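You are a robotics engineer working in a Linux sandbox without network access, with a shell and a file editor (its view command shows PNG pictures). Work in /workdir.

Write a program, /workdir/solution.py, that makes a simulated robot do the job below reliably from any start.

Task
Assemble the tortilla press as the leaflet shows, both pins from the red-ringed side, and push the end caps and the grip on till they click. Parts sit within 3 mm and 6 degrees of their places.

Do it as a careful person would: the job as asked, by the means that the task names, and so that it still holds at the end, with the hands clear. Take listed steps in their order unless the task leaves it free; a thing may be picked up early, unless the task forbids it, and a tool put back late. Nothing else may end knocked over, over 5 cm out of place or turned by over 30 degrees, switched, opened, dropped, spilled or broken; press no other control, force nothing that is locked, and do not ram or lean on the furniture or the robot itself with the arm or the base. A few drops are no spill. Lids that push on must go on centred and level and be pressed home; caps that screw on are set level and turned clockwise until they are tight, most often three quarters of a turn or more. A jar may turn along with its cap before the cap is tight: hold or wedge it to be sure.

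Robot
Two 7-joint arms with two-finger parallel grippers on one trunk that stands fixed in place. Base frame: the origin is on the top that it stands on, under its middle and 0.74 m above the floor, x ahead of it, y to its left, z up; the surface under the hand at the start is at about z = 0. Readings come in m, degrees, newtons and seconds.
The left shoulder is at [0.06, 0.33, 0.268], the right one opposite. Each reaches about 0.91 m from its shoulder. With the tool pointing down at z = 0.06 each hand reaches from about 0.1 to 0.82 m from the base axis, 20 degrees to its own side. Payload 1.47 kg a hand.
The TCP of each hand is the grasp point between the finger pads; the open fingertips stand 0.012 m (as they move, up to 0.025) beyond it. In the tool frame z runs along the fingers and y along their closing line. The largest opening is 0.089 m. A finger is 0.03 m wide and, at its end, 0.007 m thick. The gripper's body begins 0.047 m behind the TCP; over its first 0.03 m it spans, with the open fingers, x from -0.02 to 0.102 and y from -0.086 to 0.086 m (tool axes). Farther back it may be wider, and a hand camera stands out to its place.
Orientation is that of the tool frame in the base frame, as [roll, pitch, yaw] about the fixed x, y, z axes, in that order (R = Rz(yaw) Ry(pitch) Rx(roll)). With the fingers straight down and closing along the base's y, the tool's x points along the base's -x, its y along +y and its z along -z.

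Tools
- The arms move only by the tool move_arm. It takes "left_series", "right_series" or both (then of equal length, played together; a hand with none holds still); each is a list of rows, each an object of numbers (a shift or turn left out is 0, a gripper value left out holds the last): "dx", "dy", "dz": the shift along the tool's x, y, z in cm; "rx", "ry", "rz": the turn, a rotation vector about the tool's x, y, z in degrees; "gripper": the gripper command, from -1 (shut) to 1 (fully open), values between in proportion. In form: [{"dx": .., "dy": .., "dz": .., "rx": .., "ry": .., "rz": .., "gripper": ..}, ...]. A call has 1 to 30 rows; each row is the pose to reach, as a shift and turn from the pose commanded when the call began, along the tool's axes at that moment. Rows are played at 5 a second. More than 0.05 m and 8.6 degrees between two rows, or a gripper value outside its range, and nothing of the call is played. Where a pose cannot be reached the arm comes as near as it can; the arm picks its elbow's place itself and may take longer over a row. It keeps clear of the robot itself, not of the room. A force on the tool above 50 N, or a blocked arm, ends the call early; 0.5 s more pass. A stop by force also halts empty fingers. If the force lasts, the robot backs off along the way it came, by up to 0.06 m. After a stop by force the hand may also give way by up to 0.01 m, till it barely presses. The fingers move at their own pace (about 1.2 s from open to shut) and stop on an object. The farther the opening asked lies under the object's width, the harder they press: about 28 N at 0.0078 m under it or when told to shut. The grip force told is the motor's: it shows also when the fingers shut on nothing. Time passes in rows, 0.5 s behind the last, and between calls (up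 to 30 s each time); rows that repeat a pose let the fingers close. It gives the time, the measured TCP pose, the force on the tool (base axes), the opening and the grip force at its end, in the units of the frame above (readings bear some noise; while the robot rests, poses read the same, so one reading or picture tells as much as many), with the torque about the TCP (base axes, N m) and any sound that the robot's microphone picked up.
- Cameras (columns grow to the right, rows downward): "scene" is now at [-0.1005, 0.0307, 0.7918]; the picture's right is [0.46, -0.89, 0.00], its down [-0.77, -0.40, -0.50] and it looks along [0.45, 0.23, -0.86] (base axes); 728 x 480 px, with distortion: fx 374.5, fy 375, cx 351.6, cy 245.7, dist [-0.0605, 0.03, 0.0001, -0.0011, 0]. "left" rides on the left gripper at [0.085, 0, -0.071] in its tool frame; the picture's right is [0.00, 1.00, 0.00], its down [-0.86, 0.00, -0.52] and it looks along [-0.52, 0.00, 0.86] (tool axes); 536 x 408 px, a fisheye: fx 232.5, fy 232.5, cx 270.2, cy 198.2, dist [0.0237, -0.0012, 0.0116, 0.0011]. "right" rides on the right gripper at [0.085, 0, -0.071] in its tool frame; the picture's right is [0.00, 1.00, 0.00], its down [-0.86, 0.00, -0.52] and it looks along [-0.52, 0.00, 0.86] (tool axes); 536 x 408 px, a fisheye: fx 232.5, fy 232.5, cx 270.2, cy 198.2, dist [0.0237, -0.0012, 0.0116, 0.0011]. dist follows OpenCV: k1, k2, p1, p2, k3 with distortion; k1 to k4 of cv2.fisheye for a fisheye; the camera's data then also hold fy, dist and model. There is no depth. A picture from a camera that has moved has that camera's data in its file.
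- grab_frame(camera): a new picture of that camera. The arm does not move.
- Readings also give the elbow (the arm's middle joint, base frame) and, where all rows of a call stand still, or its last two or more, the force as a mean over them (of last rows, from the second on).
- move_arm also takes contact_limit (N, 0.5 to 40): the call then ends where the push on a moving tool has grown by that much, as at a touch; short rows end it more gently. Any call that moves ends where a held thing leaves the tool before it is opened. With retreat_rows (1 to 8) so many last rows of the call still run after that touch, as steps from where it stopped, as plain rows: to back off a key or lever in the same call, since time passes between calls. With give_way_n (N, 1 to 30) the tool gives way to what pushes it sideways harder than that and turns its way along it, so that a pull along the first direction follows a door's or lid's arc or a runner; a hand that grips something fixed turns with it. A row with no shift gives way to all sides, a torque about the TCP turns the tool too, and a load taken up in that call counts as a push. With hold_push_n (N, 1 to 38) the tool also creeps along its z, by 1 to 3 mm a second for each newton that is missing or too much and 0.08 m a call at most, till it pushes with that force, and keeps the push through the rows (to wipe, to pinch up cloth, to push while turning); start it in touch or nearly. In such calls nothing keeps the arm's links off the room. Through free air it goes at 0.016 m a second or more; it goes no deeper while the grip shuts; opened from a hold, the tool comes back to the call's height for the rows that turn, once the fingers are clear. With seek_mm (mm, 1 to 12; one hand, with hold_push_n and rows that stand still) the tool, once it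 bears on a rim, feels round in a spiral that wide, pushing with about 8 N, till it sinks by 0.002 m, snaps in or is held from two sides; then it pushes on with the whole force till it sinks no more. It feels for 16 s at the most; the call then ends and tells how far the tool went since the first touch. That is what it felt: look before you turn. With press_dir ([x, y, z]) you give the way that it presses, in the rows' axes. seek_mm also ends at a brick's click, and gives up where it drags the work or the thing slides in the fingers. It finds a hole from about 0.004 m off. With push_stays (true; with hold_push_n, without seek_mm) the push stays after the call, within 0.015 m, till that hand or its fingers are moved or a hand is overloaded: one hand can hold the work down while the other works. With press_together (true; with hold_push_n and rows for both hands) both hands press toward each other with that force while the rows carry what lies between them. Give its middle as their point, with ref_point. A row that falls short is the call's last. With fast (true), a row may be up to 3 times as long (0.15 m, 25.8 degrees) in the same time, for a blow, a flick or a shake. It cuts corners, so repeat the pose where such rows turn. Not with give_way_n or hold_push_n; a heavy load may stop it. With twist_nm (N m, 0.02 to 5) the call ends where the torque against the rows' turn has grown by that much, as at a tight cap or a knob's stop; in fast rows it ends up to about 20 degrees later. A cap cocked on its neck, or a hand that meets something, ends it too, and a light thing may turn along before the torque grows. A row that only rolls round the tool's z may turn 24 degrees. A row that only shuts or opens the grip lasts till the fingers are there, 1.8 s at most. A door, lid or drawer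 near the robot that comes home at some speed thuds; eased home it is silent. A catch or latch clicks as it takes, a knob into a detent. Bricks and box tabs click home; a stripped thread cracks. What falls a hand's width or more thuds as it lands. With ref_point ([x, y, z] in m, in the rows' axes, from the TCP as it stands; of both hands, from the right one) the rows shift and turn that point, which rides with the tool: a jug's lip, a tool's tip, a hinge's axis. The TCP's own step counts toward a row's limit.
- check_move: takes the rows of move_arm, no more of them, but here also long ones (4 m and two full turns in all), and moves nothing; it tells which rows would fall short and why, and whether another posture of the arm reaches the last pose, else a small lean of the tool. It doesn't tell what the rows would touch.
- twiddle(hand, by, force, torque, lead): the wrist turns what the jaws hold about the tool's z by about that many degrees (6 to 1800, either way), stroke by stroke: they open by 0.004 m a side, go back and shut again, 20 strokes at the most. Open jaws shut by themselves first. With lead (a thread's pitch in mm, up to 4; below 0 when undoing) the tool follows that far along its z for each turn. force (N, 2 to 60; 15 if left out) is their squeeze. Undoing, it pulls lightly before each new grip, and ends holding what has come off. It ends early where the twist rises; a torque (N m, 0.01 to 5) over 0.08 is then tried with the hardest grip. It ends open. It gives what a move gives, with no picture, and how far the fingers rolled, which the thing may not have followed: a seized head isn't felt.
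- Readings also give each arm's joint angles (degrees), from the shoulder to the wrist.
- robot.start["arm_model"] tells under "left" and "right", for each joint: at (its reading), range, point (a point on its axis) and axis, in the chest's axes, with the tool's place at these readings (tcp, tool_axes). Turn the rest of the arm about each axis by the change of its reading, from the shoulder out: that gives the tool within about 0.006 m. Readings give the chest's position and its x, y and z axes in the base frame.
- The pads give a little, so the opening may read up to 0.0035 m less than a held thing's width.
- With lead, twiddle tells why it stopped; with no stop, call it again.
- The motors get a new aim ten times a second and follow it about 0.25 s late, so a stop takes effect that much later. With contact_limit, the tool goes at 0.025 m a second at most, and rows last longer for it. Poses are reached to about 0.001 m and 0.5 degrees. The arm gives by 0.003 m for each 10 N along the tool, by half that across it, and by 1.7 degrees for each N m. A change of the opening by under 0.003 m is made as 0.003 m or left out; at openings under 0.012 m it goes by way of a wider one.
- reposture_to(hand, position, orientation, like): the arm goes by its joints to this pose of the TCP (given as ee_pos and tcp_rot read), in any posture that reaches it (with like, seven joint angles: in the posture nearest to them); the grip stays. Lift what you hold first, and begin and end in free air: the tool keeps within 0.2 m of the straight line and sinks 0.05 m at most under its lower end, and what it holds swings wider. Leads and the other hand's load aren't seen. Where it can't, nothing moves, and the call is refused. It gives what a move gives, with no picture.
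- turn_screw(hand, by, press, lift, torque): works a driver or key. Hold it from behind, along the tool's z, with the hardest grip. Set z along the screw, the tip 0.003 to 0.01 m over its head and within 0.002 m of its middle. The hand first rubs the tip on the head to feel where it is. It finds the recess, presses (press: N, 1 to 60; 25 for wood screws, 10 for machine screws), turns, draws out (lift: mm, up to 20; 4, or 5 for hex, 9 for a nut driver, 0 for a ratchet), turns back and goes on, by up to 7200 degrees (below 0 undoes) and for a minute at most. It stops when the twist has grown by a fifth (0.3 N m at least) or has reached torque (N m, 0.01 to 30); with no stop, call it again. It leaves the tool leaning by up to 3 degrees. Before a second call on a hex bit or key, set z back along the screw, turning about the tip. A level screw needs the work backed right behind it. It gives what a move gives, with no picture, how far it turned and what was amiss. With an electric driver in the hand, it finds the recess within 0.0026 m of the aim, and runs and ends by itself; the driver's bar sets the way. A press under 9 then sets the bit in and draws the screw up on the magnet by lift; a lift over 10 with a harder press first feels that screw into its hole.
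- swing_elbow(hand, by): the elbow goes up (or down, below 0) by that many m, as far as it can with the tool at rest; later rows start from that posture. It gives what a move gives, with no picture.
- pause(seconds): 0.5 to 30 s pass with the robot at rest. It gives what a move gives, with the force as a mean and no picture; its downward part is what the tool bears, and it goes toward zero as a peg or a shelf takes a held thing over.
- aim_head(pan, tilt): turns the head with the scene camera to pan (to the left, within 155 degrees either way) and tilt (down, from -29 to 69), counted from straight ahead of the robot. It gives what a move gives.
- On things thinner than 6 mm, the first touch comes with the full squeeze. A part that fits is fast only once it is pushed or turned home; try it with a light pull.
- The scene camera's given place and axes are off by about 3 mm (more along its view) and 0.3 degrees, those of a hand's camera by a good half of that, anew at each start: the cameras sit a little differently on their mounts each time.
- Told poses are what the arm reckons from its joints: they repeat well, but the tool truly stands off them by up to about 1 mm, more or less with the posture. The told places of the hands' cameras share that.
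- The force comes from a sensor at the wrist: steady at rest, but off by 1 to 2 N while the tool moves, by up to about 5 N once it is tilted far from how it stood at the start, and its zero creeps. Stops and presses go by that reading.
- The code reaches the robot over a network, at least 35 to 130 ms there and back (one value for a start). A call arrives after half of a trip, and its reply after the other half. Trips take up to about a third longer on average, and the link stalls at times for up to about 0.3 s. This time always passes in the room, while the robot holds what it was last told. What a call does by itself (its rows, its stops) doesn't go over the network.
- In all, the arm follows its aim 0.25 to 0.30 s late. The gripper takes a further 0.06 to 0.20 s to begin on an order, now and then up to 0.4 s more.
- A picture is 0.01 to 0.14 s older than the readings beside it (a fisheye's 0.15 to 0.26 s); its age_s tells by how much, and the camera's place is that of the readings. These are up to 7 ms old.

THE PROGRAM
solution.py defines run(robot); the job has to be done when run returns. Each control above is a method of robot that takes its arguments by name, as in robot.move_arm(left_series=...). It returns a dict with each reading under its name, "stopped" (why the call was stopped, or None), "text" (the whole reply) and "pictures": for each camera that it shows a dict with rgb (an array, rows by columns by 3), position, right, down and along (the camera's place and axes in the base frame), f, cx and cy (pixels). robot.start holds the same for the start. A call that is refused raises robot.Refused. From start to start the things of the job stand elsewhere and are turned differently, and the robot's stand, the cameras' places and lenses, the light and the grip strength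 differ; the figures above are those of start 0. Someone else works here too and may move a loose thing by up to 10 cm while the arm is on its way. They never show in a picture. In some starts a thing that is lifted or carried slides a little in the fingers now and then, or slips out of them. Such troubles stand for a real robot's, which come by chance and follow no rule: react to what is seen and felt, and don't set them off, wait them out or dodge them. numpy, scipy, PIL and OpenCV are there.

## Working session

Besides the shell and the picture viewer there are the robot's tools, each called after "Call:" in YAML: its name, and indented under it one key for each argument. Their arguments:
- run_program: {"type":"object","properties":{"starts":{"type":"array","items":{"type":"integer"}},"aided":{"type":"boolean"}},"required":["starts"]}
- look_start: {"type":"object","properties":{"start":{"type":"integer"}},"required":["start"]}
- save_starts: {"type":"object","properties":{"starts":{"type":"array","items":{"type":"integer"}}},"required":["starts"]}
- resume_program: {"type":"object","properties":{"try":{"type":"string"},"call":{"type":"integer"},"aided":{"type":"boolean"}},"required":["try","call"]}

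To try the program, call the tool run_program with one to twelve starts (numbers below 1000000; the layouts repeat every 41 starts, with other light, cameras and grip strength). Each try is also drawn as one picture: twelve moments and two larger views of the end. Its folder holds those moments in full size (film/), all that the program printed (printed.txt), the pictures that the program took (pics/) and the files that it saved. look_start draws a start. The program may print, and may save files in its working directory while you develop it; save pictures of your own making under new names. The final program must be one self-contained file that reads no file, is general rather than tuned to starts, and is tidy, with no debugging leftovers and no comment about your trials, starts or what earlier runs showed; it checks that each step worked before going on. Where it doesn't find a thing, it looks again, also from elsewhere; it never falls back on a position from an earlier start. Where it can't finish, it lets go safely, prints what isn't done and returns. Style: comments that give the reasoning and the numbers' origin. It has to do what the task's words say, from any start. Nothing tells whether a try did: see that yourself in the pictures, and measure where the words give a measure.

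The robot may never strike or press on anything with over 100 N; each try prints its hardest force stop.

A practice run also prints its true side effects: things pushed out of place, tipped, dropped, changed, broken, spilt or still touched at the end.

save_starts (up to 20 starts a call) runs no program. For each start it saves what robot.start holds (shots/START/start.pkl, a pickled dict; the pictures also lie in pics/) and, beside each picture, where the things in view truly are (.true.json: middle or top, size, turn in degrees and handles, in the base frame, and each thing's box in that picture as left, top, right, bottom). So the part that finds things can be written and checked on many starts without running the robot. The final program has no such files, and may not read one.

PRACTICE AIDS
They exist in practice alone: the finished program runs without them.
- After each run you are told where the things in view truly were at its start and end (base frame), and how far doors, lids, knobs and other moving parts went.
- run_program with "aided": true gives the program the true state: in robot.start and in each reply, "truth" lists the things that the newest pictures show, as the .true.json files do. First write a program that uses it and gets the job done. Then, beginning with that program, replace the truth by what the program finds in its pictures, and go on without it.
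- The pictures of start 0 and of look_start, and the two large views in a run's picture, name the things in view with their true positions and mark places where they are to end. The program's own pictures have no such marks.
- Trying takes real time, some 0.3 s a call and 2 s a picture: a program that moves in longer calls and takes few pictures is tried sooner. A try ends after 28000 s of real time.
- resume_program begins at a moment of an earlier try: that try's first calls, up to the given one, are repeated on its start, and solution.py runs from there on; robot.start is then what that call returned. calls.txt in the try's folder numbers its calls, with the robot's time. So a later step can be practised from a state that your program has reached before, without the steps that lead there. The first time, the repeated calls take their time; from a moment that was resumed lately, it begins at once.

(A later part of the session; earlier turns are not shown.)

```bash
cd /workdir && cat src/h_arm.py src/i_plan.py
```

```text
# ----------------------------------------------------------------------------
# Moving the arms
# ----------------------------------------------------------------------------

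class Link:
    """The robot's calls and its latest readings."""

    def __init__(self, robot):
        self.robot, self.readings, self.heard = robot, dict(robot.start), ""

    def call(self, name, **arguments):
        try:
            reply = getattr(self.robot, name)(**arguments)
        except self.robot.Refused as refusal:
            raise Mishap(f"{name} was refused: {refusal}") from None
        self.readings.update(reply)
        self.heard += reply.get("heard") or ""
        return reply


class Arm:
    """One arm. Rows count from the commanded pose, which is carried along in `pose`: readings are
    noisier than the arm's moves, so they only take over where a move didn't end as asked."""

    def __init__(self, link, room, side):
        self.link, self.room, self.side = link, room, side
        self.other = self.load = self.way_out = None
        self.gripping = False
        self.pose = self.measured

    def reading(self, name):
        return self.link.readings[f"{self.side}_{name}"]

    @property
    def measured(self):
        return pose(self.reading("ee_pos"), Rotation.from_euler("xyz", self.reading("tcp_rot"), True).as_matrix())

    @property
    def opening(self):
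        return self.reading("opening")

    @property
    def push(self):
        return float(np.linalg.norm(self.reading("wrist_force")))

    @property
    def posture(self):
        return Posture(self.side, self.pose, self.opening, self.reading("elbow"))

    def rows(self, poses, opening=None):
        rows = []
        for D in inv(self.pose) @ np.array(poses):
            values = np.r_[100 * D[:3, 3], np.degrees(rotvec(D))].tolist()
            rows.append(dict(zip(("dx", "dy", "dz", "rx", "ry", "rz"), values)))
            if opening is not None:
                rows[-1]["gripper"] = float(np.clip(2 * opening / OPEN - 1, -1, 1))
        return {f"{self.side}_series": rows}

    def follow(self, poses, opening=None, **options):
        """Plays the poses and tells whether the tool got to the last one."""
        for k in range(0, len(poses), 30):
            batch = poses[k:k + 30]
            reply = self.link.call("move_arm", **self.rows(batch, opening), **options)
            # Under load the arm gives by up to 0.6 mm and 0.1 degrees for each newton.
            distance, angle = gap(self.measured, batch[-1])
            arrived = not reply["stopped"] and distance < 0.006 + 0.6 * MM * self.push and angle < 3 + 0.1 * self.push
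            self.pose = batch[-1] if arrived else self.measured
            if self.load and self.opening < self.load.kind.width - 5 * MM:
                part, self.load, self.gripping = self.load, None, False
                part.put(part.kind.lying(*part.middle[:2], yaw_of(part.pose)))
                part.inspected = False
                raise Mishap(f"the {part.name} slipped out of the fingers")
            if not arrived:
                if not reply["stopped"]:
                    self.room.missed[self.side].append(poses[-1])
                return False
        return True

    def line(self, goal, step=0.02, **options):
        """Straight to the goal. Its repeat lets the arm, which lags, come to rest before a picture."""
        return self.follow(steps(self.pose, goal, step) + [goal], **options)

    def descend(self, goal, force):
        """Level to above the goal, then down to it, unless something is in the way."""
        above = moved(goal, max(self.pose[2, 3] - goal[2, 3] - 0.005, 0) * UP)
        return self.follow(steps(self.pose, above, 0.005) + steps(above, goal, 0.005) + [goal], contact_limit=force)

    def lift(self, height):
        return self.line(moved(self.pose, height * UP))

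    def draw_back(self):
        """Back to where a slide began. Tells whether the load came along freely."""
        start, self.way_out = self.way_out, None
        return start is None or self.line(start, 0.004, contact_limit=10)

    def ease(self):
        """Gives way to what the hand pushes against, so that the arm doesn't spring when it lets go."""
        for _ in range(3):
            if self.push > 3:
                self.line(moved(self.pose, 0.5 * MM * np.array(self.reading("wrist_force"))), 0.004)

    def grip(self):
        self.follow([self.pose], 0)
        self.follow([self.pose])
        self.gripping = True
        return self.opening

    def release(self, opening):
        if self.load:
            self.load.put(self.load.pose)
        self.load, self.gripping, self.way_out = None, False, None
        self.follow([self.pose], opening)

    def polar(self, T, roll):
        """Radius, bearing and height from the arm's foot, and twist, lean and tilt. Moving evenly in these
        goes round the foot and winds the last joint the way that it can."""
        tilt, lean, yaw = Rotation.from_matrix((T @ turn("x", 180))[:3, :3]).as_euler("xyz", True)
        out = T[:2, 3] - SHOULDER[self.side][:2]
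        return np.array([np.hypot(*out), heading(out), T[2, 3], roll + wrap(yaw - heading(out) - roll), lean, tilt])

    def unpolar(self, radius, bearing, z, twist, lean=0, tilt=0):
        return flat(*SHOULDER[self.side][:2], bearing, z) @ upright((radius, 0, 0), twist, lean) @ turn("x", tilt)

    def route(self, goal, opening, avoid):
        """The shortest of some ways to the goal, at several heights and radii, that keeps its distance."""
        a = self.polar(self.pose, self.reading("joint angles")[6] * (1 if self.side == "left" else -1))
        b = self.polar(goal, Posture(self.side, goal).roll[0])
        if abs(a[3] + wrap(b[3] - a[3])) < 188:
            b[3] = a[3] + wrap(b[3] - a[3])
        best, poses = np.inf, None
        for rise, radius in itertools.product((None, 0, 0.04, 0.09, 0.15, 0.22), (None, 0.32, 0.45)):
            ups = [a.copy(), b.copy()]
            for up in ups:
                up[2] = up[2] if rise is None else max(a[2], b[2]) + rise
                if radius:
                    up[0], up[4] = radius, up[4] if self.load else 0
            way = [self.pose]
            for p, q in zip([a] + ups, ups + [b]):
                d = q - p
                length = np.linalg.norm((d[0], np.radians(d[1]) * max(p[0], q[0]), d[2]))
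                count = int(np.ceil(max(length / 0.035, np.linalg.norm((d[1] + d[3], d[4], d[5])) / 7.5)))
                way += [self.unpolar(*(p + d * (k + 1) / count)) for k in range(count)]
            if len(way) < best:
                cost = len(way) + self.risk(way, opening, avoid)
                if cost < best:
                    best, poses = cost, way[1:] + [goal]
        if poses is None:
            self.room.missed[self.side].append(goal)
            raise Mishap(f"the {self.side} arm has no free way")
        return poses

    def risk(self, way, opening, avoid):
        """A way should keep 25 mm off everything and 10 mm inside the reach, except near its ends."""
        posture = Posture(self.side, way, opening)
        free = self.room.clearance(posture, load=self.load)
        if avoid:
            free = np.minimum(free, apart(posture.balls(), self.other.posture.balls())[:, 0] - 0.02)
        risk, grown = 0, 0.01 * np.arange(len(way))
        for margin, wanted in ((free, 0.025), (posture.slack(), 0.01)):
            eased = np.minimum(margin[0] + grown, margin[-1] + grown[::-1])
            if (margin < np.minimum(eased - 0.012, 0.002)).any():
                return np.inf
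            risk += 3000 * np.max(np.minimum(eased, wanted) - margin)
        return risk

    def go(self, goal, opening=None, then=()):
        """Through free air to the goal. The other arm steps aside, also for the poses to come."""
        width = self.opening if opening is None else max(opening, self.opening)
        poses = self.route(goal, width, self.other.gripping)
        if not self.other.gripping:
            self.other.step_aside(Posture(self.side, poses[::2] + [goal] + list(then), width).balls())
        self.travel(poses, opening)

    def travel(self, poses, opening=None):
        if not self.follow(poses, opening):
            raise Mishap(f"the {self.side} hand didn't get where it should")
        # Turning the hand swings the elbow out, where the planning doesn't expect it.
        natural = Posture(self.side, self.pose)
        sunk = natural.elbow[0, 2] - self.reading("elbow")[2]
        if sunk > 0.04 and abs(natural.roll[0]) < 160:
            self.link.call("swing_elbow", hand=self.side, by=float(sunk))

    def step_aside(self, swept):
        if apart(swept, self.posture.balls()).min() > 0.05:
            return
        twist = np.clip(self.posture.roll[0], -90, 90)
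        places = np.array([self.unpolar(radius, bearing, z, twist)
                           for radius in (0.26, 0.36) for bearing in range(-135, 136, 15) for z in (0.16, 0.28)])
        free = apart(Posture(self.side, places, self.opening).balls(), swept).min(1)
        cost = (self.room.strain(self.side, places, self.opening) + 10 * ramp(free, 0.1)
                + np.linalg.norm(places[:, :3, 3] - self.pose[:3, 3], axis=1))
        for k in np.argsort(cost)[:12]:
            with contextlib.suppress(Mishap):
                return self.travel(self.route(places[k], self.opening, True))
        raise Mishap(f"the {self.side} arm can't make way")


# ----------------------------------------------------------------------------
# Planning: which hand and grasp for each step, and where the press has to stand for them
# ----------------------------------------------------------------------------

HOVER = 0.05 * UP       # above a grasp: the fingertips are then clear of all loose parts


class Seat:
    """Where a part belongs in the press's frame, and where it stands off before it goes in (mm)."""

    def __init__(self, kind, place, stand_off, yaw=0):
        self.kind, self.pose = kind, pose(np.array(place) * MM) @ turn("z", yaw)
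        self.stand_off = np.array(stand_off) * MM
        # It arrives with its underside at 85 mm, clear of the tall ears' 72 mm.
        self.arrival = self.stand_off + UP * (0.085 - self.pose[2, 3] - self.stand_off[2] - kind.shape.low[2])

    def tipped(self, degrees):
        seat = copy.copy(self)
        seat.pose = self.pose @ turn("y", degrees)
        return seat

    def outward(self, press):
        return press[:3, :3] @ self.stand_off

    def holds(self, part):
        """Whether the part is in the seat, with a margin for the measuring to the 3 mm and 6 degrees allowed."""
        off = apply(part.offset, self.kind.middle) - apply(self.pose, self.kind.middle)
        return np.hypot(*off[:2]) < 2.3 * MM and gap(part.offset, self.pose)[1] < 4

    def way(self, press):
        return np.array([press @ moved(self.pose, by) for by in (self.arrival, self.stand_off, 0 * UP, HOVER)])


LINER_SEAT = Seat(LINERS, (0, 0, 24), (0, 0, 10))
PLATE_SEAT = Seat(PLATES, (0, 0, 28), (0, 0, 26))
LEVER_SEAT = Seat(LEVERS, (0, 115, 62), (0, 0, 24))
GRIP_SEAT = Seat(GRIPS, (0, -59, 62), (0, -68, 0), 90)
PIN_SEATS = [Seat(PINS, np.add(hinge, (22.7, 0, 0.3)), (68, 0, 0)) for hinge in (HINGE, PIVOT)]
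CAP_SEATS = [Seat(CAPS, np.add(hinge, (-23, 0, 0.3)), (-22, 0, 0)) for hinge in (HINGE, PIVOT)]
SEATS = [LINER_SEAT, PLATE_SEAT, LEVER_SEAT, GRIP_SEAT] + PIN_SEATS + CAP_SEATS

# Tool poses in the press's frame: the wide open jaws over a pin's head and its cap; the jaws on
# a tall ear, to hold the press; the jaws on the far tongue, to draw it along.
SQUEEZES = [grasps(hinge, [90, -90], (0, 12, -12, 24, -24), 9, 83) for hinge in (HINGE, PIVOT)]
HOLDS = [G for x in (26, -26) for G in grasps(np.add(PIVOT, (x, 0, 0)), [0, 180], (0, 12, -12, 24), 8, 21)]
TOWS = grasps((0, 112, 19), [90, -90], [0], 7, 44)
HOLD_OPENING, TOW_OPENING = 0.035, 0.062


def leaning(poses):
    """A cost for the fingers' lean: upright grasps have the most pad on the part."""
    return 4 * (1 + np.asarray(poses)[..., 2, 2])


class Planner:
    def __init__(self, room):
        self.room = room

    def picking(self, side, part, grasps, places):
        """The cost of gripping the part, per place where it might lie and per grasp."""
        poses = np.reshape(places, (-1, 1, 4, 4)) @ np.array(grasps)
        strain = self.room.strain(side, [poses, pose(HOVER) @ poses], part.kind.opening,
                                  [part, self.room.rest] + (self.room.press if part.carrier else []))
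        return strain.max(0) + leaning(grasps)

    def seating(self, side, seat):
        """The cost of bringing a part to its seat, per fitting grasp."""
        poses = seat.way(self.room.base.pose)[:, None] @ np.array(seat.kind.fitting)
        cost = self.room.strain(side, poses, seat.kind.opening, self.room.press).max(0)
        if seat is GRIP_SEAT and np.isfinite(cost).any():
            cost += self.holding(side, poses[2]).min(1)
        return cost

    def working(self, side, tools, opening):
        """The cost of each of the tool poses at the press."""
        poses = self.room.base.pose @ np.array(tools)
        return self.room.strain(side, [poses, pose(HOVER) @ poses], opening, self.room.press).max(0) + leaning(tools)

    def holding(self, side, poses):
        """The cost of each hold for the other hand, per pose of this one."""
        other = OTHER[side]
        free = apart(Posture(side, poses, GRIPS.opening).balls(),
                     Posture(other, self.room.base.pose @ np.array(HOLDS), HOLD_OPENING).balls()) - 0.03
        return self.working(other, HOLDS, HOLD_OPENING) + np.where(free > 0, ramp(free, 0.04), np.inf)

    def direct(self, part, seat):
        """The ways to take the part straight to its seat, as (cost, side, grasp), the best first."""
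        ways = []
        for side in SHOULDER:
            costs = self.picking(side, part, part.kind.fitting, part.pose)[0] + self.seating(side, seat)
            ways += [(cost, side, G) for cost, G in zip(costs, part.kind.fitting) if np.isfinite(cost)]
        return sorted(ways, key=lambda way: way[0])

    def spots(self, part):
        """Free places on the table for the part, the nearest first."""
        table = self.room.table
        places = np.array([table.frame @ part.kind.lying(x, y, yaw)
                           for x in np.arange(-table.half[0], table.half[0], 0.05)
                           for y in np.arange(-table.half[1], table.half[1], 0.05) for yaw in range(0, 360, 45)])
        places = places[np.argsort(np.linalg.norm(places[:, :2, 3] - part.pose[:2, 3], axis=1))]
        for batch in np.array_split(places, 20):
            hulls = part.shape.hull @ batch[:, :3, :3].transpose(0, 2, 1) + batch[:, None, :3, 3]
            free = batch[self.room.distance(hulls, [part]).min(1) > 0.035]
            if len(free):
                yield free

    def resting_place(self, side, part):
        """Where to put the load down: where it came from, or else nearby."""
        G = [inv(part.offset)]
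        if part.home is not None and self.picking(side, part, G, pose(0.004 * UP) @ part.home).min() < 4:
            return part.home
        for places in self.spots(part):
            costs = self.picking(side, part, G, pose(0.006 * UP) @ places)[:, 0]
            if costs.min() < leaning(part.offset) + 0.5:
                return places[costs.argmin()]
        raise Mishap(f"there is no room to lay the {part.name} down")

    def lay_aside(self, part, seat, holds):
        """Where to lay the part with one of the holds (cost, side, grasp), so that it can go
        straight to its seat from there. Gives (cost, side, grasp, place), or None."""
        seating, best = {side: self.seating(side, seat) for side in SHOULDER}, (np.inf,)
        for rank, places in enumerate(self.spots(part)):
            if best[0] < 0.1 * rank + min(hold[0] for hold in holds) + min(map(min, seating.values())) + 0.2:
                break
            onward = np.min([(self.picking(side, part, part.kind.fitting, places) + seating[side]).min(1)
                             for side in SHOULDER], 0)
            places, onward = places[np.isfinite(onward)], onward[np.isfinite(onward)]
            for cost, side, G in holds if len(places) else ():
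                costs = cost + 0.1 * rank + onward + self.picking(side, part, [G], places)[:, 0]
                if costs.min() < best[0]:
                    best = costs.min(), side, G, places[costs.argmin()]
        return best if np.isfinite(best[0]) else None

    def holds(self, part):
        """All the ways to lift the part, as (cost, side, grasp), the best first."""
        ways = [(cost, side, G) for side in SHOULDER
                for cost, G in zip(self.picking(side, part, part.kind.grasps, part.pose)[0], part.kind.grasps)]
        return sorted((way for way in ways if np.isfinite(way[0])), key=lambda way: way[0])

    def remaining(self, pickings, limit):
        """The cost of the steps from the first pin on, with the press where it is."""
        total = 0
        for seat in PIN_SEATS + CAP_SEATS + [GRIP_SEAT, LEVER_SEAT]:
            total += min((self.seating(side, seat) + pickings[seat.kind, side]).min() for side in SHOULDER)
            if total > limit:
                return np.inf
        return total + sum(min(self.working(side, tools, OPEN).min() for side in SHOULDER) for tools in SQUEEZES)

    def work_place(self):
        """If the arms can't do the rest well where the press stands: the side, the tool pose
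        on the press and the press's poses on the way to a better place. Else None."""
        base, start = self.room.base, self.room.base.pose
        # A part that can't go straight to its seat has to be laid down between. A pin could roll away then.
        pickings = {(part.kind, side): np.minimum(self.picking(side, part, part.kind.fitting, part.pose)[0],
                                                  4 if part.kind is PINS else 0.5)
                    for part in self.room.parts if part.carrier is None for side in SHOULDER}
        best, way = self.remaining(pickings, np.inf), None
        moves = [(2 + 6 * np.hypot(x, y) + abs(yaw) / 60, moved(start @ turn("z", yaw), (x, y, 0)))
                 for x in np.arange(-0.2, 0.21, 0.04) for y in np.arange(-0.28, 0.29, 0.04)
                 for yaw in range(-90, 91, 15)]
        for cost, goal in sorted(moves, key=lambda move: move[0]):
            if cost >= best:
                break
            if not self.stands_free([goal]):
                continue
            base.put(goal)
            cost += self.remaining(pickings, best - cost)
            base.put(start)
            if cost < best:
                strain, *tow = self.tow(goal)
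                if cost + strain < best:
                    best, way = cost + strain, tow
        return way

    def stands_free(self, places):
        hull = np.vstack([apply(inv(self.room.base.pose) @ t.pose, t.shape.hull[::2]) for t in self.room.press])
        return self.room.distance(np.array([apply(T, hull) for T in places]), self.room.press).min() > 0.012

    def tow(self, goal):
        """Drawn by its far tongue, the press turns about a point 40 mm to the other side of its middle,
        like a cart. So it is turned, moved along its y and turned again; the jaws then bear no twist."""
        base, start, axle = self.room.base, self.room.base.pose, shift(0, -0.04, 0)
        a, b = start @ axle, goal @ axle
        course = wrap(2 * (heading(b[:2, 3] - a[:2, 3]) - heading(a[:2, 1]))) / 2 if gap(a, b)[0] > 0.01 else 0
        stations = [a, a @ turn("z", course), pose(b[:3, 3], (a @ turn("z", course))[:3, :3]), b]
        places = [start] + [T @ inv(axle) for A, B in zip(stations, stations[1:]) for T in steps(A, B, 0.01, 4)]
        best = np.inf, None, None, places
        if self.stands_free(places[3::2]):
            for side, G in itertools.product(SHOULDER, TOWS):
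                poses = np.array(places) @ G
                base.put(shift(0, 0, -1))
                cost = self.room.strain(side, [poses, pose(HOVER) @ poses], TOW_OPENING).max()
                base.put(start)
                if cost < best[0] and np.ptp(Posture(side, poses).roll) < 180:
                    best = cost, side, G, places
        return best
```

```bash
cd /workdir && cat src/j_sight.py
```

```text
# ----------------------------------------------------------------------------
# Looking: finding the things, and measuring them again before each use
# ----------------------------------------------------------------------------

# The share of a thing's edges that must show where they should: to find it, and to know it again.
# Plain parts show nearly all of theirs; on the base, metal often stands against metal.
FOUND = {BASES: 0.45, PLATES: 0.6, LINERS: 0.75, LEVERS: 0.6, GRIPS: 0.75, PINS: 0.6, CAPS: 0.75}
KNOWN = {BASES: 0.5, PLATES: 0.6, LINERS: 0.7, LEVERS: 0.4, GRIPS: 0.7, PINS: 0.6, CAPS: 0.78}


class Sight:
    def __init__(self, link, room, arms):
        self.link, self.room, self.arms = link, room, arms
        self.mounts = {side: np.eye(4) for side in arms}
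        self.finger_views = {side: [] for side in arms}

    def picture(self, camera, data):
        """A picture with its camera's true place, and with the robot's own body masked out."""
        picture = Picture(data)
        if camera in self.arms:
            self.arms[camera].pose = picture.frame @ inv(CAMERA)
            self.calibrate(self.arms[camera], data)
            picture.frame = picture.frame @ self.mounts[camera]
        for arm in self.arms.values():
            middles, radii = arm.posture.balls()
            first = -6 if arm.side == camera else 0
            picture.cover_balls(middles[0, first:], radii[first:])
            picture.cover(apply(shift(*SHOULDER[arm.side][:2]), solid.corners) for solid in COLUMN.solids)
            if arm.side == camera:
                picture.cover(apply(arm.pose, piece) for piece in hand_outline(arm.opening))
        picture.cover(solid.corners for solid in POLE.solids)
        return picture

    def calibrate(self, arm, data):
        """The cameras sit up to 3 mm off on their mounts. The open fingers show by how much."""
        views, nominal = self.finger_views[arm.side], pose(CAMERA[:3, 3])
        if arm.opening > OPEN - 0.5 * MM and len(views) < 5:
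            views.append(Picture(data, CAMERA))
            seen = Fit(FINGER_EDGES, nominal, views, (2, 2, 2, 0.17, 0.17, 0.17), 16).pose
            self.mounts[arm.side] = inv(CAMERA) @ nominal @ inv(seen) @ CAMERA

    def look(self, camera):
        return self.picture(camera, self.link.call("grab_frame", camera=camera)["pictures"][camera])

    def look_round(self):
        pictures = []
        for pan in (-45, 0, 45):
            self.link.call("aim_head", pan=pan, tilt=60)
            pictures.append(self.look("scene"))
        return pictures

    def view(self, points, normal, height):
        """Takes a free hand to where its camera sees the most of a face at these points, and looks."""
        options, aim = [], points.mean(0) * (1, 1, 0) + height * UP
        offsets = np.linspace(-1, 1, 5) * (0.08 + height)
        poses = np.array([upright(aim + (x, y, 0), yaw) for x in offsets for y in offsets for yaw in range(0, 360, 30)])
        for side, arm in self.arms.items():
            if arm.gripping:
                continue
            lens, posture, gain = copy.copy(self.finger_views[side][0]), Posture(side, poses), []
            lens.cover(hand_outline(OPEN))
            for T in poses:
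                lens.frame = T @ CAMERA
                gain.append(np.mean(np.sqrt(lens.density(points, normal)) * lens.shows(lens.project(points), border=40)))
            cost = (self.room.strain(side, poses, OPEN) + np.abs(posture.roll - arm.posture.roll[0]) / 400
                    + np.linalg.norm(poses[:, :3, 3] - arm.pose[:3, 3], axis=1) - 25 * (height + 0.07) * np.array(gain))
            if arm.other.gripping:
                cost[apart(posture.balls(), arm.other.posture.balls())[:, 0] < 0.04] = np.inf
            options += [(c, side, T) for c, T, g in zip(cost, poses, gain) if np.isfinite(c) and g > 0]
        for _ in range(4):
            if not options:
                break
            _, side, T = min(options, key=lambda option: option[0])
            with contextlib.suppress(Mishap):
                self.arms[side].go(T, OPEN)
                return self.look(side)
            options = [option for option in options if option[1] != side or gap(option[2], T)[0] > 0.02]
        return None

    def fill_in(self, pictures):
        """Adds the hands' views of those stretches of the table that the pictures miss or show too small."""
        room, table = self.room, self.room.table
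        screens = [(LEAFLET, room.leaflet.pose)]
        points = Plan([], table.frame, table.half, 0.01).points
        wanted = (room.distance(points, room.parts + [room.base, room.rest]) > 0.03) & (
            apply(inv(room.leaflet.pose), points)[..., 1] < 0)
        wanted &= np.min([np.linalg.norm((points - s)[..., :2], axis=-1) for s in SHOULDER.values()], 0) < 0.75
        for _ in range(5):
            # A cap needs some 6 pixels across to be noticed.
            wanted &= Plan(pictures, table.frame, table.half, 0.01, screens).density < 0.08
            unseen = ndimage.gaussian_filter(wanted.astype(float), 5)
            if not ndimage.binary_erosion(wanted, np.ones((3, 3))).any():
                break
            near = wanted & (np.linalg.norm(points - points.reshape(-1, 3)[unseen.argmax()], axis=-1) < 0.15)
            pictures = pictures + list(filter(None, [self.view(points[near][::3], UP, 0.2)]))
            wanted &= ~near
        return pictures

    def survey(self):
        room = self.room
        pictures = [self.picture(camera, data) for camera, data in self.link.robot.start["pictures"].items()]
        pictures += self.look_round()
        room.table = Table(pictures)
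        room.leaflet.put(find_leaflet(pictures, room.table).pose)
        room.table.face(room.leaflet.pose)
        missing = self.search([room.base] + room.parts, self.fill_in(pictures))
        for thing in missing:
            self.find(thing)
        pins = [part for part in room.parts if part.kind is PINS]
        if gap(pins[0].pose, pins[1].pose)[0] < 0.07:
            room.rest.put(flat(*(pins[0].pose + pins[1].pose)[:2, 3] / 2, yaw_of(pins[0].pose + pins[1].pose)))

    def screens(self, but):
        return [(t.shape, t.pose) for t in self.room.things if t not in but]

    def search(self, things, pictures, around=None):
        """Looks for things all over the table, or within 0.14 m of a point. Gives those not found."""
        room, missing = self.room, list(things)
        frame, half = room.table.frame, room.table.half + 0.05
        if around is not None:
            frame, half = shift(*around[:2]), (0.3, 0.3)
        # The large things go first, to be masked out for the small ones. The three discs look alike
        # from afar, so each disc goes to the thing whose edges it fits best.
        for kinds in ((BASES, PLATES, LINERS), (LEVERS,), (GRIPS,), (PINS,), (CAPS,)):
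            offers, unknown = [], missing + [t for t in room.parts if t.carrier in missing]
            for kind in kinds:
                if any(thing.kind is kind for thing in missing):
                    plan = Plan(pictures, frame @ shift(z=kind.level), half, screens=self.screens(unknown))
                    allowed = room.table.inside(plan.points) > 0.02
                    if around is not None:
                        allowed &= np.linalg.norm((plan.points - around)[..., :2], axis=-1) < 0.14
                    offers += self.offers(kind, plan, allowed, pictures, self.screens(missing))
            taken = []
            for _, kind, T in sorted(offers, key=lambda offer: -offer[0]):
                thing = next((t for t in missing if t.kind is kind), None)
                if thing and all(np.linalg.norm(apply(T, kind.middle) - t.middle) > 0.6 * t.kind.size for t in taken):
                    thing.put(T)
                    thing.inspected = kind in (LINERS, PLATES)
                    missing.remove(thing)
                    taken.append(thing)
        return missing

    @staticmethod
    def offers(kind, plan, allowed, pictures, screens):
        small = kind in (PINS, CAPS)
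        for score, x, y, yaws in plan.matches(kind.shape, kind.middle, kind.colour, allowed, 3, 360 if small else 6):
            if score > 0.25:
                poses = [kind.lying(x, y, yaw, stance) for stance in range(len(kind.stances))
                         for yaw in (range(0, 360, 30) if small else [*yaws[:3], yaws[0] + 180])]
                best = max(pictures, key=lambda p: Edges(p, kind.shape, poses[0], 1, screens).weight.sum())
                fit = max((Fit(kind.shape, T, [best], (6, 6, 0, 0, 0, 10), 8, screens, level(T @ pose(kind.middle)))
                           for T in poses), key=lambda fit: fit.score)
                if fit.score > FOUND[kind]:
                    yield score * fit.score, kind, fit.pose

    def find(self, thing, picture=None):
        """Finds a thing that isn't where it was: nearby first, then anywhere, from all sides."""
        if thing.offset is not None:
            around = thing.middle
            if picture and not self.search([thing], [picture], around):
                return
            picture = self.view(around + 0.06 * ring("z", (0, 0, 0), 0, 1, 8), UP, 0.2)
            if picture and not self.search([thing], [picture], around):
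                return
        if self.search([thing], self.fill_in(self.look_round())):
            raise Mishap(f"the {thing.name} is nowhere to be seen")

    def track(self, thing, picture, tight, loose, pivot=None, guesses=()):
        """Measures a thing again. It is taken to be within `tight` of its last pose, unless it fits clearly
        better within `loose`: one view can't tell all freedoms apart. Guesses are tried if both fit badly.
        Tells whether it is there, or None if too little of its place shows."""
        screens, known = self.screens([thing]), KNOWN[thing.kind]
        pivot = level(thing.pose @ pose(thing.kind.middle)) if pivot is None else pivot
        best = Fit(thing.shape, thing.pose, [picture], tight, 6, screens, pivot)
        if best.count < 12:
            return None
        for k, T in enumerate(itertools.chain([thing.pose], guesses)):
            fit = Fit(thing.shape, T, [picture], loose, 8 if k else 16, screens, pivot)
            if fit.score > best.score + (0.1 if k else 0.05) and fit.count > 0.5 * best.count:
                best = fit
            if best.score > known + 0.15:
                break
        if best.score > known:
            thing.put(best.pose, thing.carrier)
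        return bool(best.score > known)

    def track_base(self, picture):
        """Once the plate hides most of the base, what lies on it helps to find it again."""
        base = self.room.base
        riders = self.room.press[1:]

        def guesses():
            yield Fit(BASE, base.pose, [picture], (8, 8, 0, 0, 0, 4), 16, self.screens(self.room.press),
                      riders=[(part.shape, part.offset) for part in riders]).pose

        found = self.track(base, picture, (1.5, 1.5, 0.3, 0, 0, 0.5), (8, 8, 0.3, 0, 0, 4), guesses=guesses())
        # It stands on the table; its measured height only takes up the camera's own error.
        base.put(flat(*base.pose[:2, 3], yaw_of(base.pose), np.clip(base.pose[2, 3], -0.8 * MM, 0.8 * MM)))
        return found

    def track_load(self, arm, picture):
        """The jaws centre a part and square it, but between them its weight may make it sink and tip.
        A pin's or a cap's tipping hardly shows from above, so it is only believed on strong evidence."""
        part = arm.load
        pads = level(arm.pose @ shift(z=fingertip(arm.opening) - 0.008))
        guesses = (pads @ shift(z=-sunk * MM) @ turn("y", tipped) @ inv(pads) @ part.pose
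                   for tipped in (0, 7, -7, 14, -14, 22, -22, 32) for sunk in (0, 6, 12))
        return self.track(part, picture, (0.4, 0.3, 0.7, 0, 0.5, 0.5),
                          (1, 0.5, 6, 0, 1.5 if part.kind in (PINS, CAPS) else 6, 1), pads, guesses)

    def hole(self, picture, T):
        """How much darker the middle of the end face at T is than its rim; None if it doesn't show."""
        inner, outer = (apply(T, np.vstack([ring("x", (0, 0, 0), 0, r, 12) for r in radii]) * MM)
                        for radii in ((1, 2.5), (7, 8)))
        if T[:3, 0] @ unit(picture.frame[:3, 3] - T[:3, 3]) < 0.35 or not picture.shows(picture.project(outer)).all():
            return None
        inner, outer = (np.median(picture.sample(picture.tones, picture.project(p))[:, 0]) for p in (inner, outer))
        return 1 - (inner + 3) / (outer + 3)

    def roundness(self, picture, T):
        """How much the tone varies across the lever where its spigot would be: on the flat bar it doesn't."""
        points = [[(x, y, 5.5) for x in range(-3, 4)] for y in range(-222, -181, 5)]
        tones = picture.sample(picture.tones, picture.project(apply(T, np.array(points) * MM)))
        return np.median(np.linalg.norm(tones.std(1), axis=-1)) / (tones[..., 0].mean() + 20)

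    def open_end(self, part, picture):
        """Caps and the grip are alike at both ends but for the hole, and a cap is about as long as it is thick.
        So each end is looked at in turn, till the hole shows: its middle is 0.4 to 0.8 darker than its rim."""
        def refit(T):
            return Fit(part.shape, T, [picture], (2, 2, 0, 0, 0, 4), 8, self.screens([part])).pose

        ends = [refit(part.kind.turned(part.pose, a)) for a in ((0, 180, 90, 270) if part.kind is CAPS else (0, 180))]
        darkness = [self.hole(picture, T) for T in ends]
        for k, T in enumerate(ends):
            if darkness[k] is None and max(d or 0 for d in darkness) < 0.45:
                picture = self.view(T[None, :3, 3], T[:3, 0], 0.07)
                if picture:
                    ends[k] = refit(T)
                    darkness[k] = self.hole(picture, ends[k])
        return ends[int(np.argmax([0.25 if d is None else d for d in darkness]))]

    def inspect(self, part):
        """A close look, which also tells which end is which."""
        for _ in range(3):
            picture = self.view(apply(part.pose, part.shape.hull), UP, 0.06 + 0.4 * np.ptp(part.shape.hull, axis=0).max())
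            before = part.middle
            if picture is None or self.search([part], [picture], before):
                self.find(part)
                picture = None
            elif np.linalg.norm(part.middle - before) < 0.03:
                break
        if picture and part.kind in (CAPS, GRIPS):
            part.put(self.open_end(part, picture))
        elif picture and part.kind is LEVERS:
            part.put(max((part.pose, LEVERS.turned(part.pose, 180)), key=lambda T: self.roundness(picture, T)))
        part.inspected = True
```

```bash
cd /workdir && cat src/k_job.py; cat tools/recorder.py; cat tools/build.py
```

```text
# ----------------------------------------------------------------------------
# The job
# ----------------------------------------------------------------------------

class Job:
    def __init__(self, robot):
        self.link, self.room = Link(robot), Room()
        self.arms = {side: Arm(self.link, self.room, side) for side in SHOULDER}
        for side, arm in self.arms.items():
            arm.other = self.arms[OTHER[side]]
        self.sight, self.planner = Sight(self.link, self.room, self.arms), Planner(self.room)

    def pick(self, arm, part, G, seat):
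        """Grips the part and lifts it. Gives False, with nothing touched, if it lies otherwise than planned."""
        kind, planned, seated = part.kind, part.pose, part.carrier is not None
        for _ in range(3):
            before = part.pose
            arm.go(pose(HOVER) @ part.pose @ G, kind.opening, [part.pose @ G])
            picture = self.sight.look(arm.side)
            if not self.sight.track(part, picture, (3, 3, 0, 0, 0, 4), (8, 8, 0, 0, 0, 10)):
                self.sight.find(part, picture)
                return False
            if np.any(np.greater(gap(planned, part.pose), (0.015, 15))):
                return False
            if np.all(np.less(gap(before, part.pose), (0.004, 4))):
                break
        if not arm.descend(part.pose @ G, 6):
            part.inspected = seated
            raise Mishap(f"the fingers met something on their way down to the {part.name}")
        if abs(arm.grip() - kind.width) > 2.2 * MM:
            part.inspected = seated
            raise Mishap(f"the fingers didn't close on the {part.name}")
        arm.load, part.home = part, None if seated else part.pose
        part.put(part.pose, arm)
        # What is already on the press has to come off the way that it went on.
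        if seated and not arm.line(moved(arm.pose, seat.outward(self.room.base.pose)), 0.004, contact_limit=8):
            self.leave(arm, self.room.base)
            raise Mishap(f"the {part.name} doesn't come off the press")
        arm.lift(0.045)
        return True

    def leave(self, arm, carrier=None):
        part = arm.load
        arm.release(part.kind.opening)
        part.put(part.pose, carrier)
        arm.lift(0.045)

    def lay(self, arm, place):
        """Lays what the hand holds on the table."""
        part = arm.load
        arm.go(pose(HOVER) @ place @ inv(part.offset))
        part.inspected = self.sight.track_load(arm, self.sight.look(arm.side))
        self.lower(arm, place)
        self.leave(arm)
        part.put(place)

    def lower(self, arm, place):
        """Lowers the load till its weight is off the hand and it presses with some 3 N, for which
        the arm gives by up to 4 mm. Tells how far above its place it stopped."""
        goal = place @ inv(arm.load.offset)
        near, below = pose(0.006 * UP) @ goal, pose(-0.004 * UP) @ goal
        arm.follow(steps(arm.pose, near, 0.005) + steps(near, below, 0.002),
                   contact_limit=7 if arm.load.kind is PLATES else 4)
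        return arm.load.pose[2, 3] - place[2, 3]

    def fetch(self, part, seat):
        """Gets the part into a hand that can bring it to its seat."""
        if isinstance(part.carrier, Arm):
            return part.carrier
        for _ in range(6):
            if not part.inspected:
                self.sight.inspect(part)
            ways, holds = self.planner.direct(part, seat), self.planner.holds(part)
            if not ways or ways[0][0] > 2:
                aside = self.planner.lay_aside(part, seat, holds[:8]) if holds else None
                if aside and (not ways or aside[0] + (3 if part.kind is PINS else 1) < ways[0][0]):
                    _, side, G, place = aside
                    if self.pick(self.arms[side], part, G, seat):
                        self.lay(self.arms[side], place)
                    continue
            if not ways:
                part.inspected = part.carrier is not None
                raise Mishap(f"no hand can take the {part.name} to its place")
            _, side, G = ways[0]
            if self.pick(self.arms[side], part, G, seat):
                return self.arms[side]
        raise Mishap(f"the {part.name} couldn't be taken up")

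    def measure_base(self, picture):
        if self.sight.track_base(picture) is False:
            self.sight.find(self.room.base, picture)
            raise Mishap("the base wasn't where it had been")

    def present(self, arm, seat):
        way = seat.way(self.room.base.pose) @ inv(arm.load.offset)
        arm.go(way[0], then=way[1:])
        self.align(arm, seat)

    def align(self, arm, seat):
        """Brings the load to the stand-off before its seat. Load and press are measured in the same
        picture, so that the errors of the arm and the camera's place cancel."""
        part, lever = arm.load, self.room.parts[2]
        for _ in range(4):
            picture = self.sight.look(arm.side)
            if not self.sight.track_load(arm, picture):
                raise Mishap(f"the {part.name} doesn't sit in the fingers as it should")
            self.measure_base(picture)
            press = self.room.base.pose
            if part.kind is GRIPS:
                # The lever has play on its pin, so the grip is lined up with the lever itself.
                self.sight.track(lever, picture, (0.5, 0.5, 0.3, 0.2, 0, 0.7), (1, 1, 0.3, 0.5, 0, 3))
                press = lever.pose @ inv(LEVER_SEAT.pose)
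            goal = seat.way(press)[1] @ inv(part.offset)
            distance, angle = gap(arm.pose, goal)
            if not arm.descend(goal, 5):
                raise Mishap(f"the {part.name} met something before its place")
            if distance < 0.003 and angle < 2:
                break

    def let_go(self, arm, seat):
        """Leaves the load on the press and looks from above whether it stays in its seat."""
        part, base = arm.load, self.room.base
        self.leave(arm, base)
        part.put(base.pose @ seat.pose, base)
        picture = self.sight.look(arm.side)
        self.measure_base(picture)
        if not self.sight.track(part, picture, (1.5, 1.5, 0.5, 0, 0, 1), (6, 6, 1, 0, 0, 5)):
            self.sight.find(part, picture)
            raise Mishap(f"the {part.name} didn't stay on the press")
        if not seat.holds(part):
            raise Mishap(f"the {part.name} isn't quite in its place")

    def lay_in(self, part, seat):
        """Liner, plate and lever are lowered into their seats."""
        if not self.room.base.inspected:
            self.sight.inspect(self.room.base)
        arm = self.fetch(part, seat)
        self.present(arm, seat)
        if self.lower(arm, self.room.base.pose @ seat.pose) > 0.003:
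            raise Mishap(f"the {part.name} stopped above its seat")
        self.let_go(arm, seat)

    def slide(self, arm, seat, force, beyond):
        """Pushes the load along its axis to its seat. Tells by how much it stopped short."""
        place = self.room.base.pose @ seat.pose
        inward = -unit(seat.outward(self.room.base.pose))
        if arm.way_out is None:
            arm.way_out = arm.pose
        arm.line(moved(place, beyond * inward) @ inv(arm.load.offset), 0.004, contact_limit=force)
        return (place - arm.measured @ arm.load.offset)[:3, 3] @ inward

    def insert_pin(self, pin, k):
        """A pin slides in loosely; 5 N is less than moves the press. The camera looks down on its tip and
        tells its height least well, so a tip that meets the ear is tried higher and lower."""
        hinged, seat = self.room.parts[1 + k], PIN_SEATS[k]
        if pin.carrier is not self.room.base and not SEATS[1 + k].holds(hinged):
            self.recover(lay_down=True)
            self.lay_in(hinged, SEATS[1 + k])
        arm = self.fetch(pin, seat)
        self.present(arm, seat)
        for tipped in (2.5, -2.5, 5, 8, None):
            if self.slide(arm, seat, 5, 0.001) < 0.003:
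                return self.let_go(arm, PIN_SEATS[k])
            arm.draw_back()
            if tipped:
                seat = PIN_SEATS[k].tipped(tipped)
                self.align(arm, seat)
        self.sight.track(hinged, self.sight.look(arm.side), (1.5, 1.5, 0.5, 0, 0, 1), (6, 6, 1, 0, 0, 5))
        raise Mishap("the pin didn't go through")

    def put_cap(self, pin, cap, k):
        """The cap goes on up to its catch and then takes the loose pin along for the last 2 mm.
        If the pin has gone farther, the cap isn't on and would fall off."""
        if not PIN_SEATS[k].holds(pin):
            self.recover(lay_down=True)
            self.insert_pin(pin, k)
        arm = self.fetch(cap, CAP_SEATS[k])
        self.present(arm, CAP_SEATS[k])
        short = self.slide(arm, CAP_SEATS[k], 5, 0)
        self.sight.track(pin, self.sight.look(arm.side), (3, 0.5, 0.3, 0, 0, 0.5), (8, 0.5, 0.3, 0, 0, 2))
        if short + (pin.offset - PIN_SEATS[k].pose)[0, 3] > 0.006:
            raise Mishap("the cap didn't go onto the pin")
        self.let_go(arm, CAP_SEATS[k])

    def click_cap(self, pin, cap, tools):
        """The cap's catch takes more force than would push the press away, so one hand squeezes
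        the pin's head and the cap together."""
        base = self.room.base
        cost, side, G = min(((cost + 0.5 * gap(arm.pose, base.pose @ G)[0], side, G) for side, arm in self.arms.items()
                             for cost, G in zip(self.planner.working(side, tools, OPEN), tools)), key=lambda way: way[0])
        if not np.isfinite(cost):
            raise Mishap("no hand reaches the pin and its cap")
        arm = self.arms[side]
        arm.go(pose(0.7 * HOVER) @ base.pose @ G, OPEN, [base.pose @ G])
        picture = self.sight.look(side)
        self.measure_base(picture)
        for part in (pin, cap):
            self.sight.track(part, picture, (1.5, 0.5, 0.3, 0, 0, 0.5), (6, 0.5, 0.3, 0, 0, 2))
        head, end = pin.offset[0, 3] + PIN.high[0], cap.offset[0, 3] + CAP.low[0]
        if not arm.descend(base.pose @ shift((head + end) / 2) @ G, 4):
            raise Mishap("the jaws didn't go over the pin and its cap")
        self.link.heard = ""
        length = arm.grip()
        # The pair may have play between the ears; it is left with the pin's head against its ear.
        arm.line(base.pose @ shift(-0.001) @ G, 0.002)
        arm.release(OPEN)
        arm.lift(0.05)
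        # Clicked together they measure 81.3 mm in the jaws, loose 2 mm more.
        if "snap" not in self.link.heard and not 0.0795 < length < 0.0822:
            raise Mishap("the cap didn't click")

    def push_grip(self, grip):
        """The grip clicks at 16 N and the press slides at 9 N, so the other hand holds it by an ear."""
        base, seat = self.room.base, GRIP_SEAT
        arm = self.fetch(grip, seat)
        holder = arm.other
        costs = self.planner.holding(arm.side, base.pose @ seat.pose @ inv(grip.offset))[0]
        if not np.isfinite(costs.min()):
            raise Mishap("the other hand can't hold the press")
        G = HOLDS[costs.argmin()]
        self.present(arm, seat)
        holder.go(pose(HOVER) @ base.pose @ G, HOLD_OPENING)
        self.measure_base(self.sight.look(holder.side))
        if not holder.descend(base.pose @ G, 6):
            raise Mishap("the fingers met something on their way down to the ear")
        holder.grip()
        self.align(arm, seat)
        if self.slide(arm, seat, 10, -0.006) > 0.012:
            raise Mishap("the grip didn't go onto the lever")
        # Both arms give by some 0.5 mm for each newton, so the hand aims well beyond the seat.
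        self.link.heard = ""
        for beyond in (0.012, 0.016, 0.020, 0.025):
            self.slide(arm, seat, 28, beyond)
            if "snap" in self.link.heard or arm.push > 27:
                break
        arm.ease()
        if "snap" not in self.link.heard:
            raise Mishap("the grip didn't click")
        arm.release(grip.kind.opening)
        grip.put(base.pose @ seat.pose, base)
        holder.release(HOLD_OPENING)
        holder.lift(0.06)
        arm.lift(0.06)

    def make_reachable(self):
        for _ in range(3):
            way = self.planner.work_place()
            if way is None:
                return
            side, G, places = way
            arm, base = self.arms[side], self.room.base
            arm.go(pose(1.5 * HOVER) @ base.pose @ G, TOW_OPENING, np.array(places[::3]) @ G)
            self.measure_base(self.sight.look(side))
            goal = base.pose @ G
            if not arm.descend(goal, 6):
                raise Mishap("the fingers met something on their way down to the base")
            arm.grip()
            arm.follow([goal @ inv(G) @ inv(places[0]) @ T @ G for T in places[1:] + places[-1:]])
            place = arm.measured @ inv(G)
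            base.put(flat(*place[:2, 3], yaw_of(place)))
            arm.release(TOW_OPENING)
            arm.lift(0.075)
            picture = self.sight.view(apply(base.pose, BASE.hull), UP, 0.14) or self.sight.look(side)
            if not self.sight.track_base(picture):
                self.sight.find(base, picture)
            self.sight.track(self.room.parts[1], picture, (1.5, 1.5, 0, 0, 0, 1), (6, 6, 0, 0, 0, 3))

    def check(self):
        """A last look from above, with both hands clear."""
        base = self.room.base
        picture = self.sight.view(apply(base.pose, base.shape.hull), UP, 0.18)
        self.measure_base(picture)
        for part, seat in zip(self.room.parts, SEATS):
            self.sight.track(part, picture, (1.5, 1.5, 0, 0, 0, 1), (4, 4, 0, 0, 0, 3))
            if not seat.holds(part):
                print(f"The {part.name} may have shifted")

    def recover(self, lay_down):
        """Gets both hands out of the work. A load stays in its hand, unless it is to be gripped anew."""
        for arm in sorted(self.arms.values(), key=lambda arm: arm.load is None):
            if arm.load is None and (arm.gripping or arm.opening < 0.02):
                arm.release(max(arm.opening + 14 * MM, 0.035))
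            elif arm.load and not arm.draw_back():
                self.leave(arm, self.room.base)
            if arm.pose[2, 3] < 0.11:
                arm.lift(0.12 - arm.pose[2, 3])
        for arm in self.arms.values():
            if arm.load and lay_down:
                self.lay(arm, self.planner.resting_place(arm.side, arm.load))

    def attempt(self, step, *arguments):
        for count in range(8):
            try:
                if count:
                    self.recover(lay_down=count % 2 == 0)
                return step(*arguments)
            except Mishap as mishap:
                print("Mishap:", mishap)
                trouble = mishap
        raise trouble

    def assemble(self):
        liner, plate, lever, grip, *small = self.room.parts
        tasks = [("find the parts", self.sight.survey), ("lay in the liner", self.lay_in, liner, LINER_SEAT),
                 ("lay on the plate", self.lay_in, plate, PLATE_SEAT), ("place the press", self.make_reachable)]
        for k, hinge in enumerate(("plate", "lever")):
            pin, cap = small[k], small[2 + k]
            tasks += [("lay in the lever", self.lay_in, lever, LEVER_SEAT)] * k
            tasks += [(f"pin the {hinge}", self.insert_pin, pin, k),
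                      (f"cap the {hinge}'s pin", self.put_cap, pin, cap, k),
                      (f"click the {hinge}'s cap", self.click_cap, pin, cap, SQUEEZES[k])]
        tasks += [("push on the grip", self.push_grip, grip), ("check the press", self.check)]
        for k, (_, *step) in enumerate(tasks):
            try:
                self.attempt(*step)
            except Mishap:
                print("Not done:", ", ".join(task[0] for task in tasks[k:]))
                with contextlib.suppress(Mishap):
                    self.attempt(self.recover, True)
                return
        print("Done: the press is assembled.")


def run(robot):
    Job(robot).assemble()


# ---- development only ----
import pickle as _pickle, time as _time, traceback as _tb
_TRACE, _MISHAPS, _print = [], [], print
def print(*a, **k):
    line = " ".join(map(str, a)); _TRACE.append(line)
    if line.startswith("Mishap") and _JOB: _LOG.append(("note", {"n": _REC["n"], "text": line, "state": _state()}, {}))
    if line.startswith("Mishap"): _MISHAPS.append(line[8:].replace("the ", ""))
    if line.startswith("END"): _print("; ".join(f"{m} x{_MISHAPS.count(m)}" for m in dict.fromkeys(_MISHAPS))[:300])
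    if line.startswith(("END", "Not done", "CRASH", "The ")): _print(line[:50 if line[0] == "N" else 150])
_LOG, _REC = [], {"truth": None, "n": 0, "t": 0}


_JOB = []
def _state():
    job = _JOB[0]; room = job.room
    return {"things": [(t.name, None if t.offset is None else t.pose, t.carrier and getattr(t.carrier, "side", "base"), t.inspected) for t in [room.leaflet, room.rest, room.base] + room.parts],
            "table": room.table and (room.table.frame, room.table.half), "arms": {s: (a.pose, a.gripping) for s, a in job.arms.items()}, "mounts": dict(job.sight.mounts)}
_job_init = Job.__init__
def _job(self, robot):
    _job_init(self, robot); _JOB[:] = [self]
Job.__init__ = _job


class _Recorder:
    def __init__(self, robot):
        self._robot, self.start, self.Refused = robot, robot.start, robot.Refused
        _LOG.append(("start", {}, robot.start))

    def __getattr__(self, name):
        def call(**kw):
            try:
                reply = getattr(self._robot, name)(**kw)
            except self.Refused as e:
                _LOG.append((name, kw, {"refused": str(e)})); print("   REFUSED", name, e)
                raise
            _LOG.append((name, kw, reply)); _REC["n"] += 1
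            _REC["t"] = reply.get("time_s", _REC["t"])
            odd = {k: str(v)[:150] for k, v in reply.items() if v and ("reach" in k or "short" in k or k in ("stopped", "heard"))}
            if name == "move_arm":
                side = "left" if "left_series" in kw else "right"
                if odd or "contact_limit" in kw:
                    print(f"   #{_REC['n']} t={_REC['t']} {side[0]} lim={kw.get('contact_limit')} F={reply[side+'_wrist_force']} w={reply[side+'_opening']}", " ".join("TOUCH" if "as was asked" in v else "LEFT" if "left the tool" in v else f"{k}={v}" for k, v in odd.items()))
            elif name == "swing_elbow": print("   swing", kw, reply[kw["hand"] + "_joint angles"])
            return reply
        return call


def _show(T):
    return "(%.1f %.1f %.1f | %.1f %.1f %.1f)" % (*(T[:3, 3] * 1000), *Rotation.from_matrix(T[:3, :3]).as_euler("xyz", True))


def _trace(cls, name, after=None):
    inner = getattr(cls, name)
    def outer(self, *a, **k):
        label = " ".join(x.name if isinstance(x, Thing) else x.side if isinstance(x, Arm) else "" for x in a).strip()
        if after is None: print(f"#{_REC['n']} t={_REC['t']} {name} {label}")
        r = inner(self, *a, **k)
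        if after is not None: after(self, r, *a)
        return r
    setattr(cls, name, outer)


_fits = []
_fit_init = Fit.__init__
def _fit(self, *a, **k):
    _fit_init(self, *a, **k); _fits.append(self); del _fits[4:-1]
Fit.__init__ = _fit
_track = Sight.track
def _track2(self, thing, picture, *a, **k):
    T = thing.pose; del _fits[:]; r = _track(self, thing, picture, *a, **k)
    _LOG.append(("track", {"name": thing.name, "n": _REC["n"], "before": T, "after": thing.pose, "frame": picture.frame, "held": isinstance(thing.carrier, Arm), "screens": [(t.name, t.pose) for t in self.room.things if t is not thing], "blind": np.packbits(picture.blind), "ok": r, "scores": [f.score for f in _fits], "hand": getattr(thing.carrier, "side", None) and thing.carrier.pose}, {}))
    print(f"   #{_REC['n']} track {thing.name}{' held' if isinstance(thing.carrier, Arm) else ''} {r} {'/'.join('%.2f' % f.score for f in _fits)} n={_fits[-1].count:.0f} d={_show(inv(T) @ thing.pose)}")
    return r
Sight.track = _track2
def _searched(self, r, things, *a):
    print(f"   #{_REC['n']} search", "; ".join(t.name + (" MISSING" if t in r else _show(t.pose)) for t in things))
_trace(Sight, "search", _searched)
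_trace(Sight, "hole", lambda self, r, *a: print("   hole", r) if r is not None else None)
_holds = Seat.holds
def _holds2(self, part):
    r = _holds(self, part); print("   seated", part.name, r, _show(inv(self.pose) @ part.offset)); return r
Seat.holds = _holds2
_trace(Job, "lower", lambda self, r, *a: print("   lowered to %.1f" % (r * 1000)))
_trace(Job, "slide", lambda self, r, *a: print("   short by %.1f" % (r * 1000)))
_pick = Job.pick
def _pick2(self, arm, part, G, *a):
    print(f"#{_REC['n']} t={_REC['t']} pick {part.name} {arm.side} lean {np.degrees(np.arccos(-G[2, 2])):.0f} at {_show(part.pose)}")
    return _pick(self, arm, part, G, *a)
Job.pick = _pick2
for _c, _ns in ((Job, "lay present click_cap make_reachable recover check"), (Sight, "find inspect")):
    for _n in _ns.split():
        if hasattr(_c, _n): _trace(_c, _n)
_run = run


def run(robot):
    np.set_printoptions(precision=4, suppress=True, linewidth=200)
    t = _time.process_time()
    try:
        _run(_Recorder(robot))
    except Exception:
        print("CRASH", _tb.format_exc().splitlines()[-1]); print(_tb.format_exc())
    finally:
        print(f"END calls={_REC['n']} t={_REC['t']} cpu={_time.process_time() - t:.0f}")
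        for _, _, r in _LOG:
            for d in (r.get("pictures") or {}).values():
                if not isinstance(d["rgb"], bytes): d["rgb"] = cv2.imencode(".png", np.ascontiguousarray(d["rgb"]))[1].tobytes()
        open("trace.txt", "w").write("\n".join(_TRACE) + "\n")
        with open("log.pkl", "wb") as f:
            _pickle.dump(_LOG, f)
import glob,sys
s=''.join(open(f).read() for f in sorted(glob.glob('/workdir/src/*.py')))
if 'final' not in sys.argv: s+=open('/workdir/tools/recorder.py').read()
open('/workdir/solution.py','w').write(s); compile(s,'solution.py','exec'); print(len(s.splitlines()),'lines')
```

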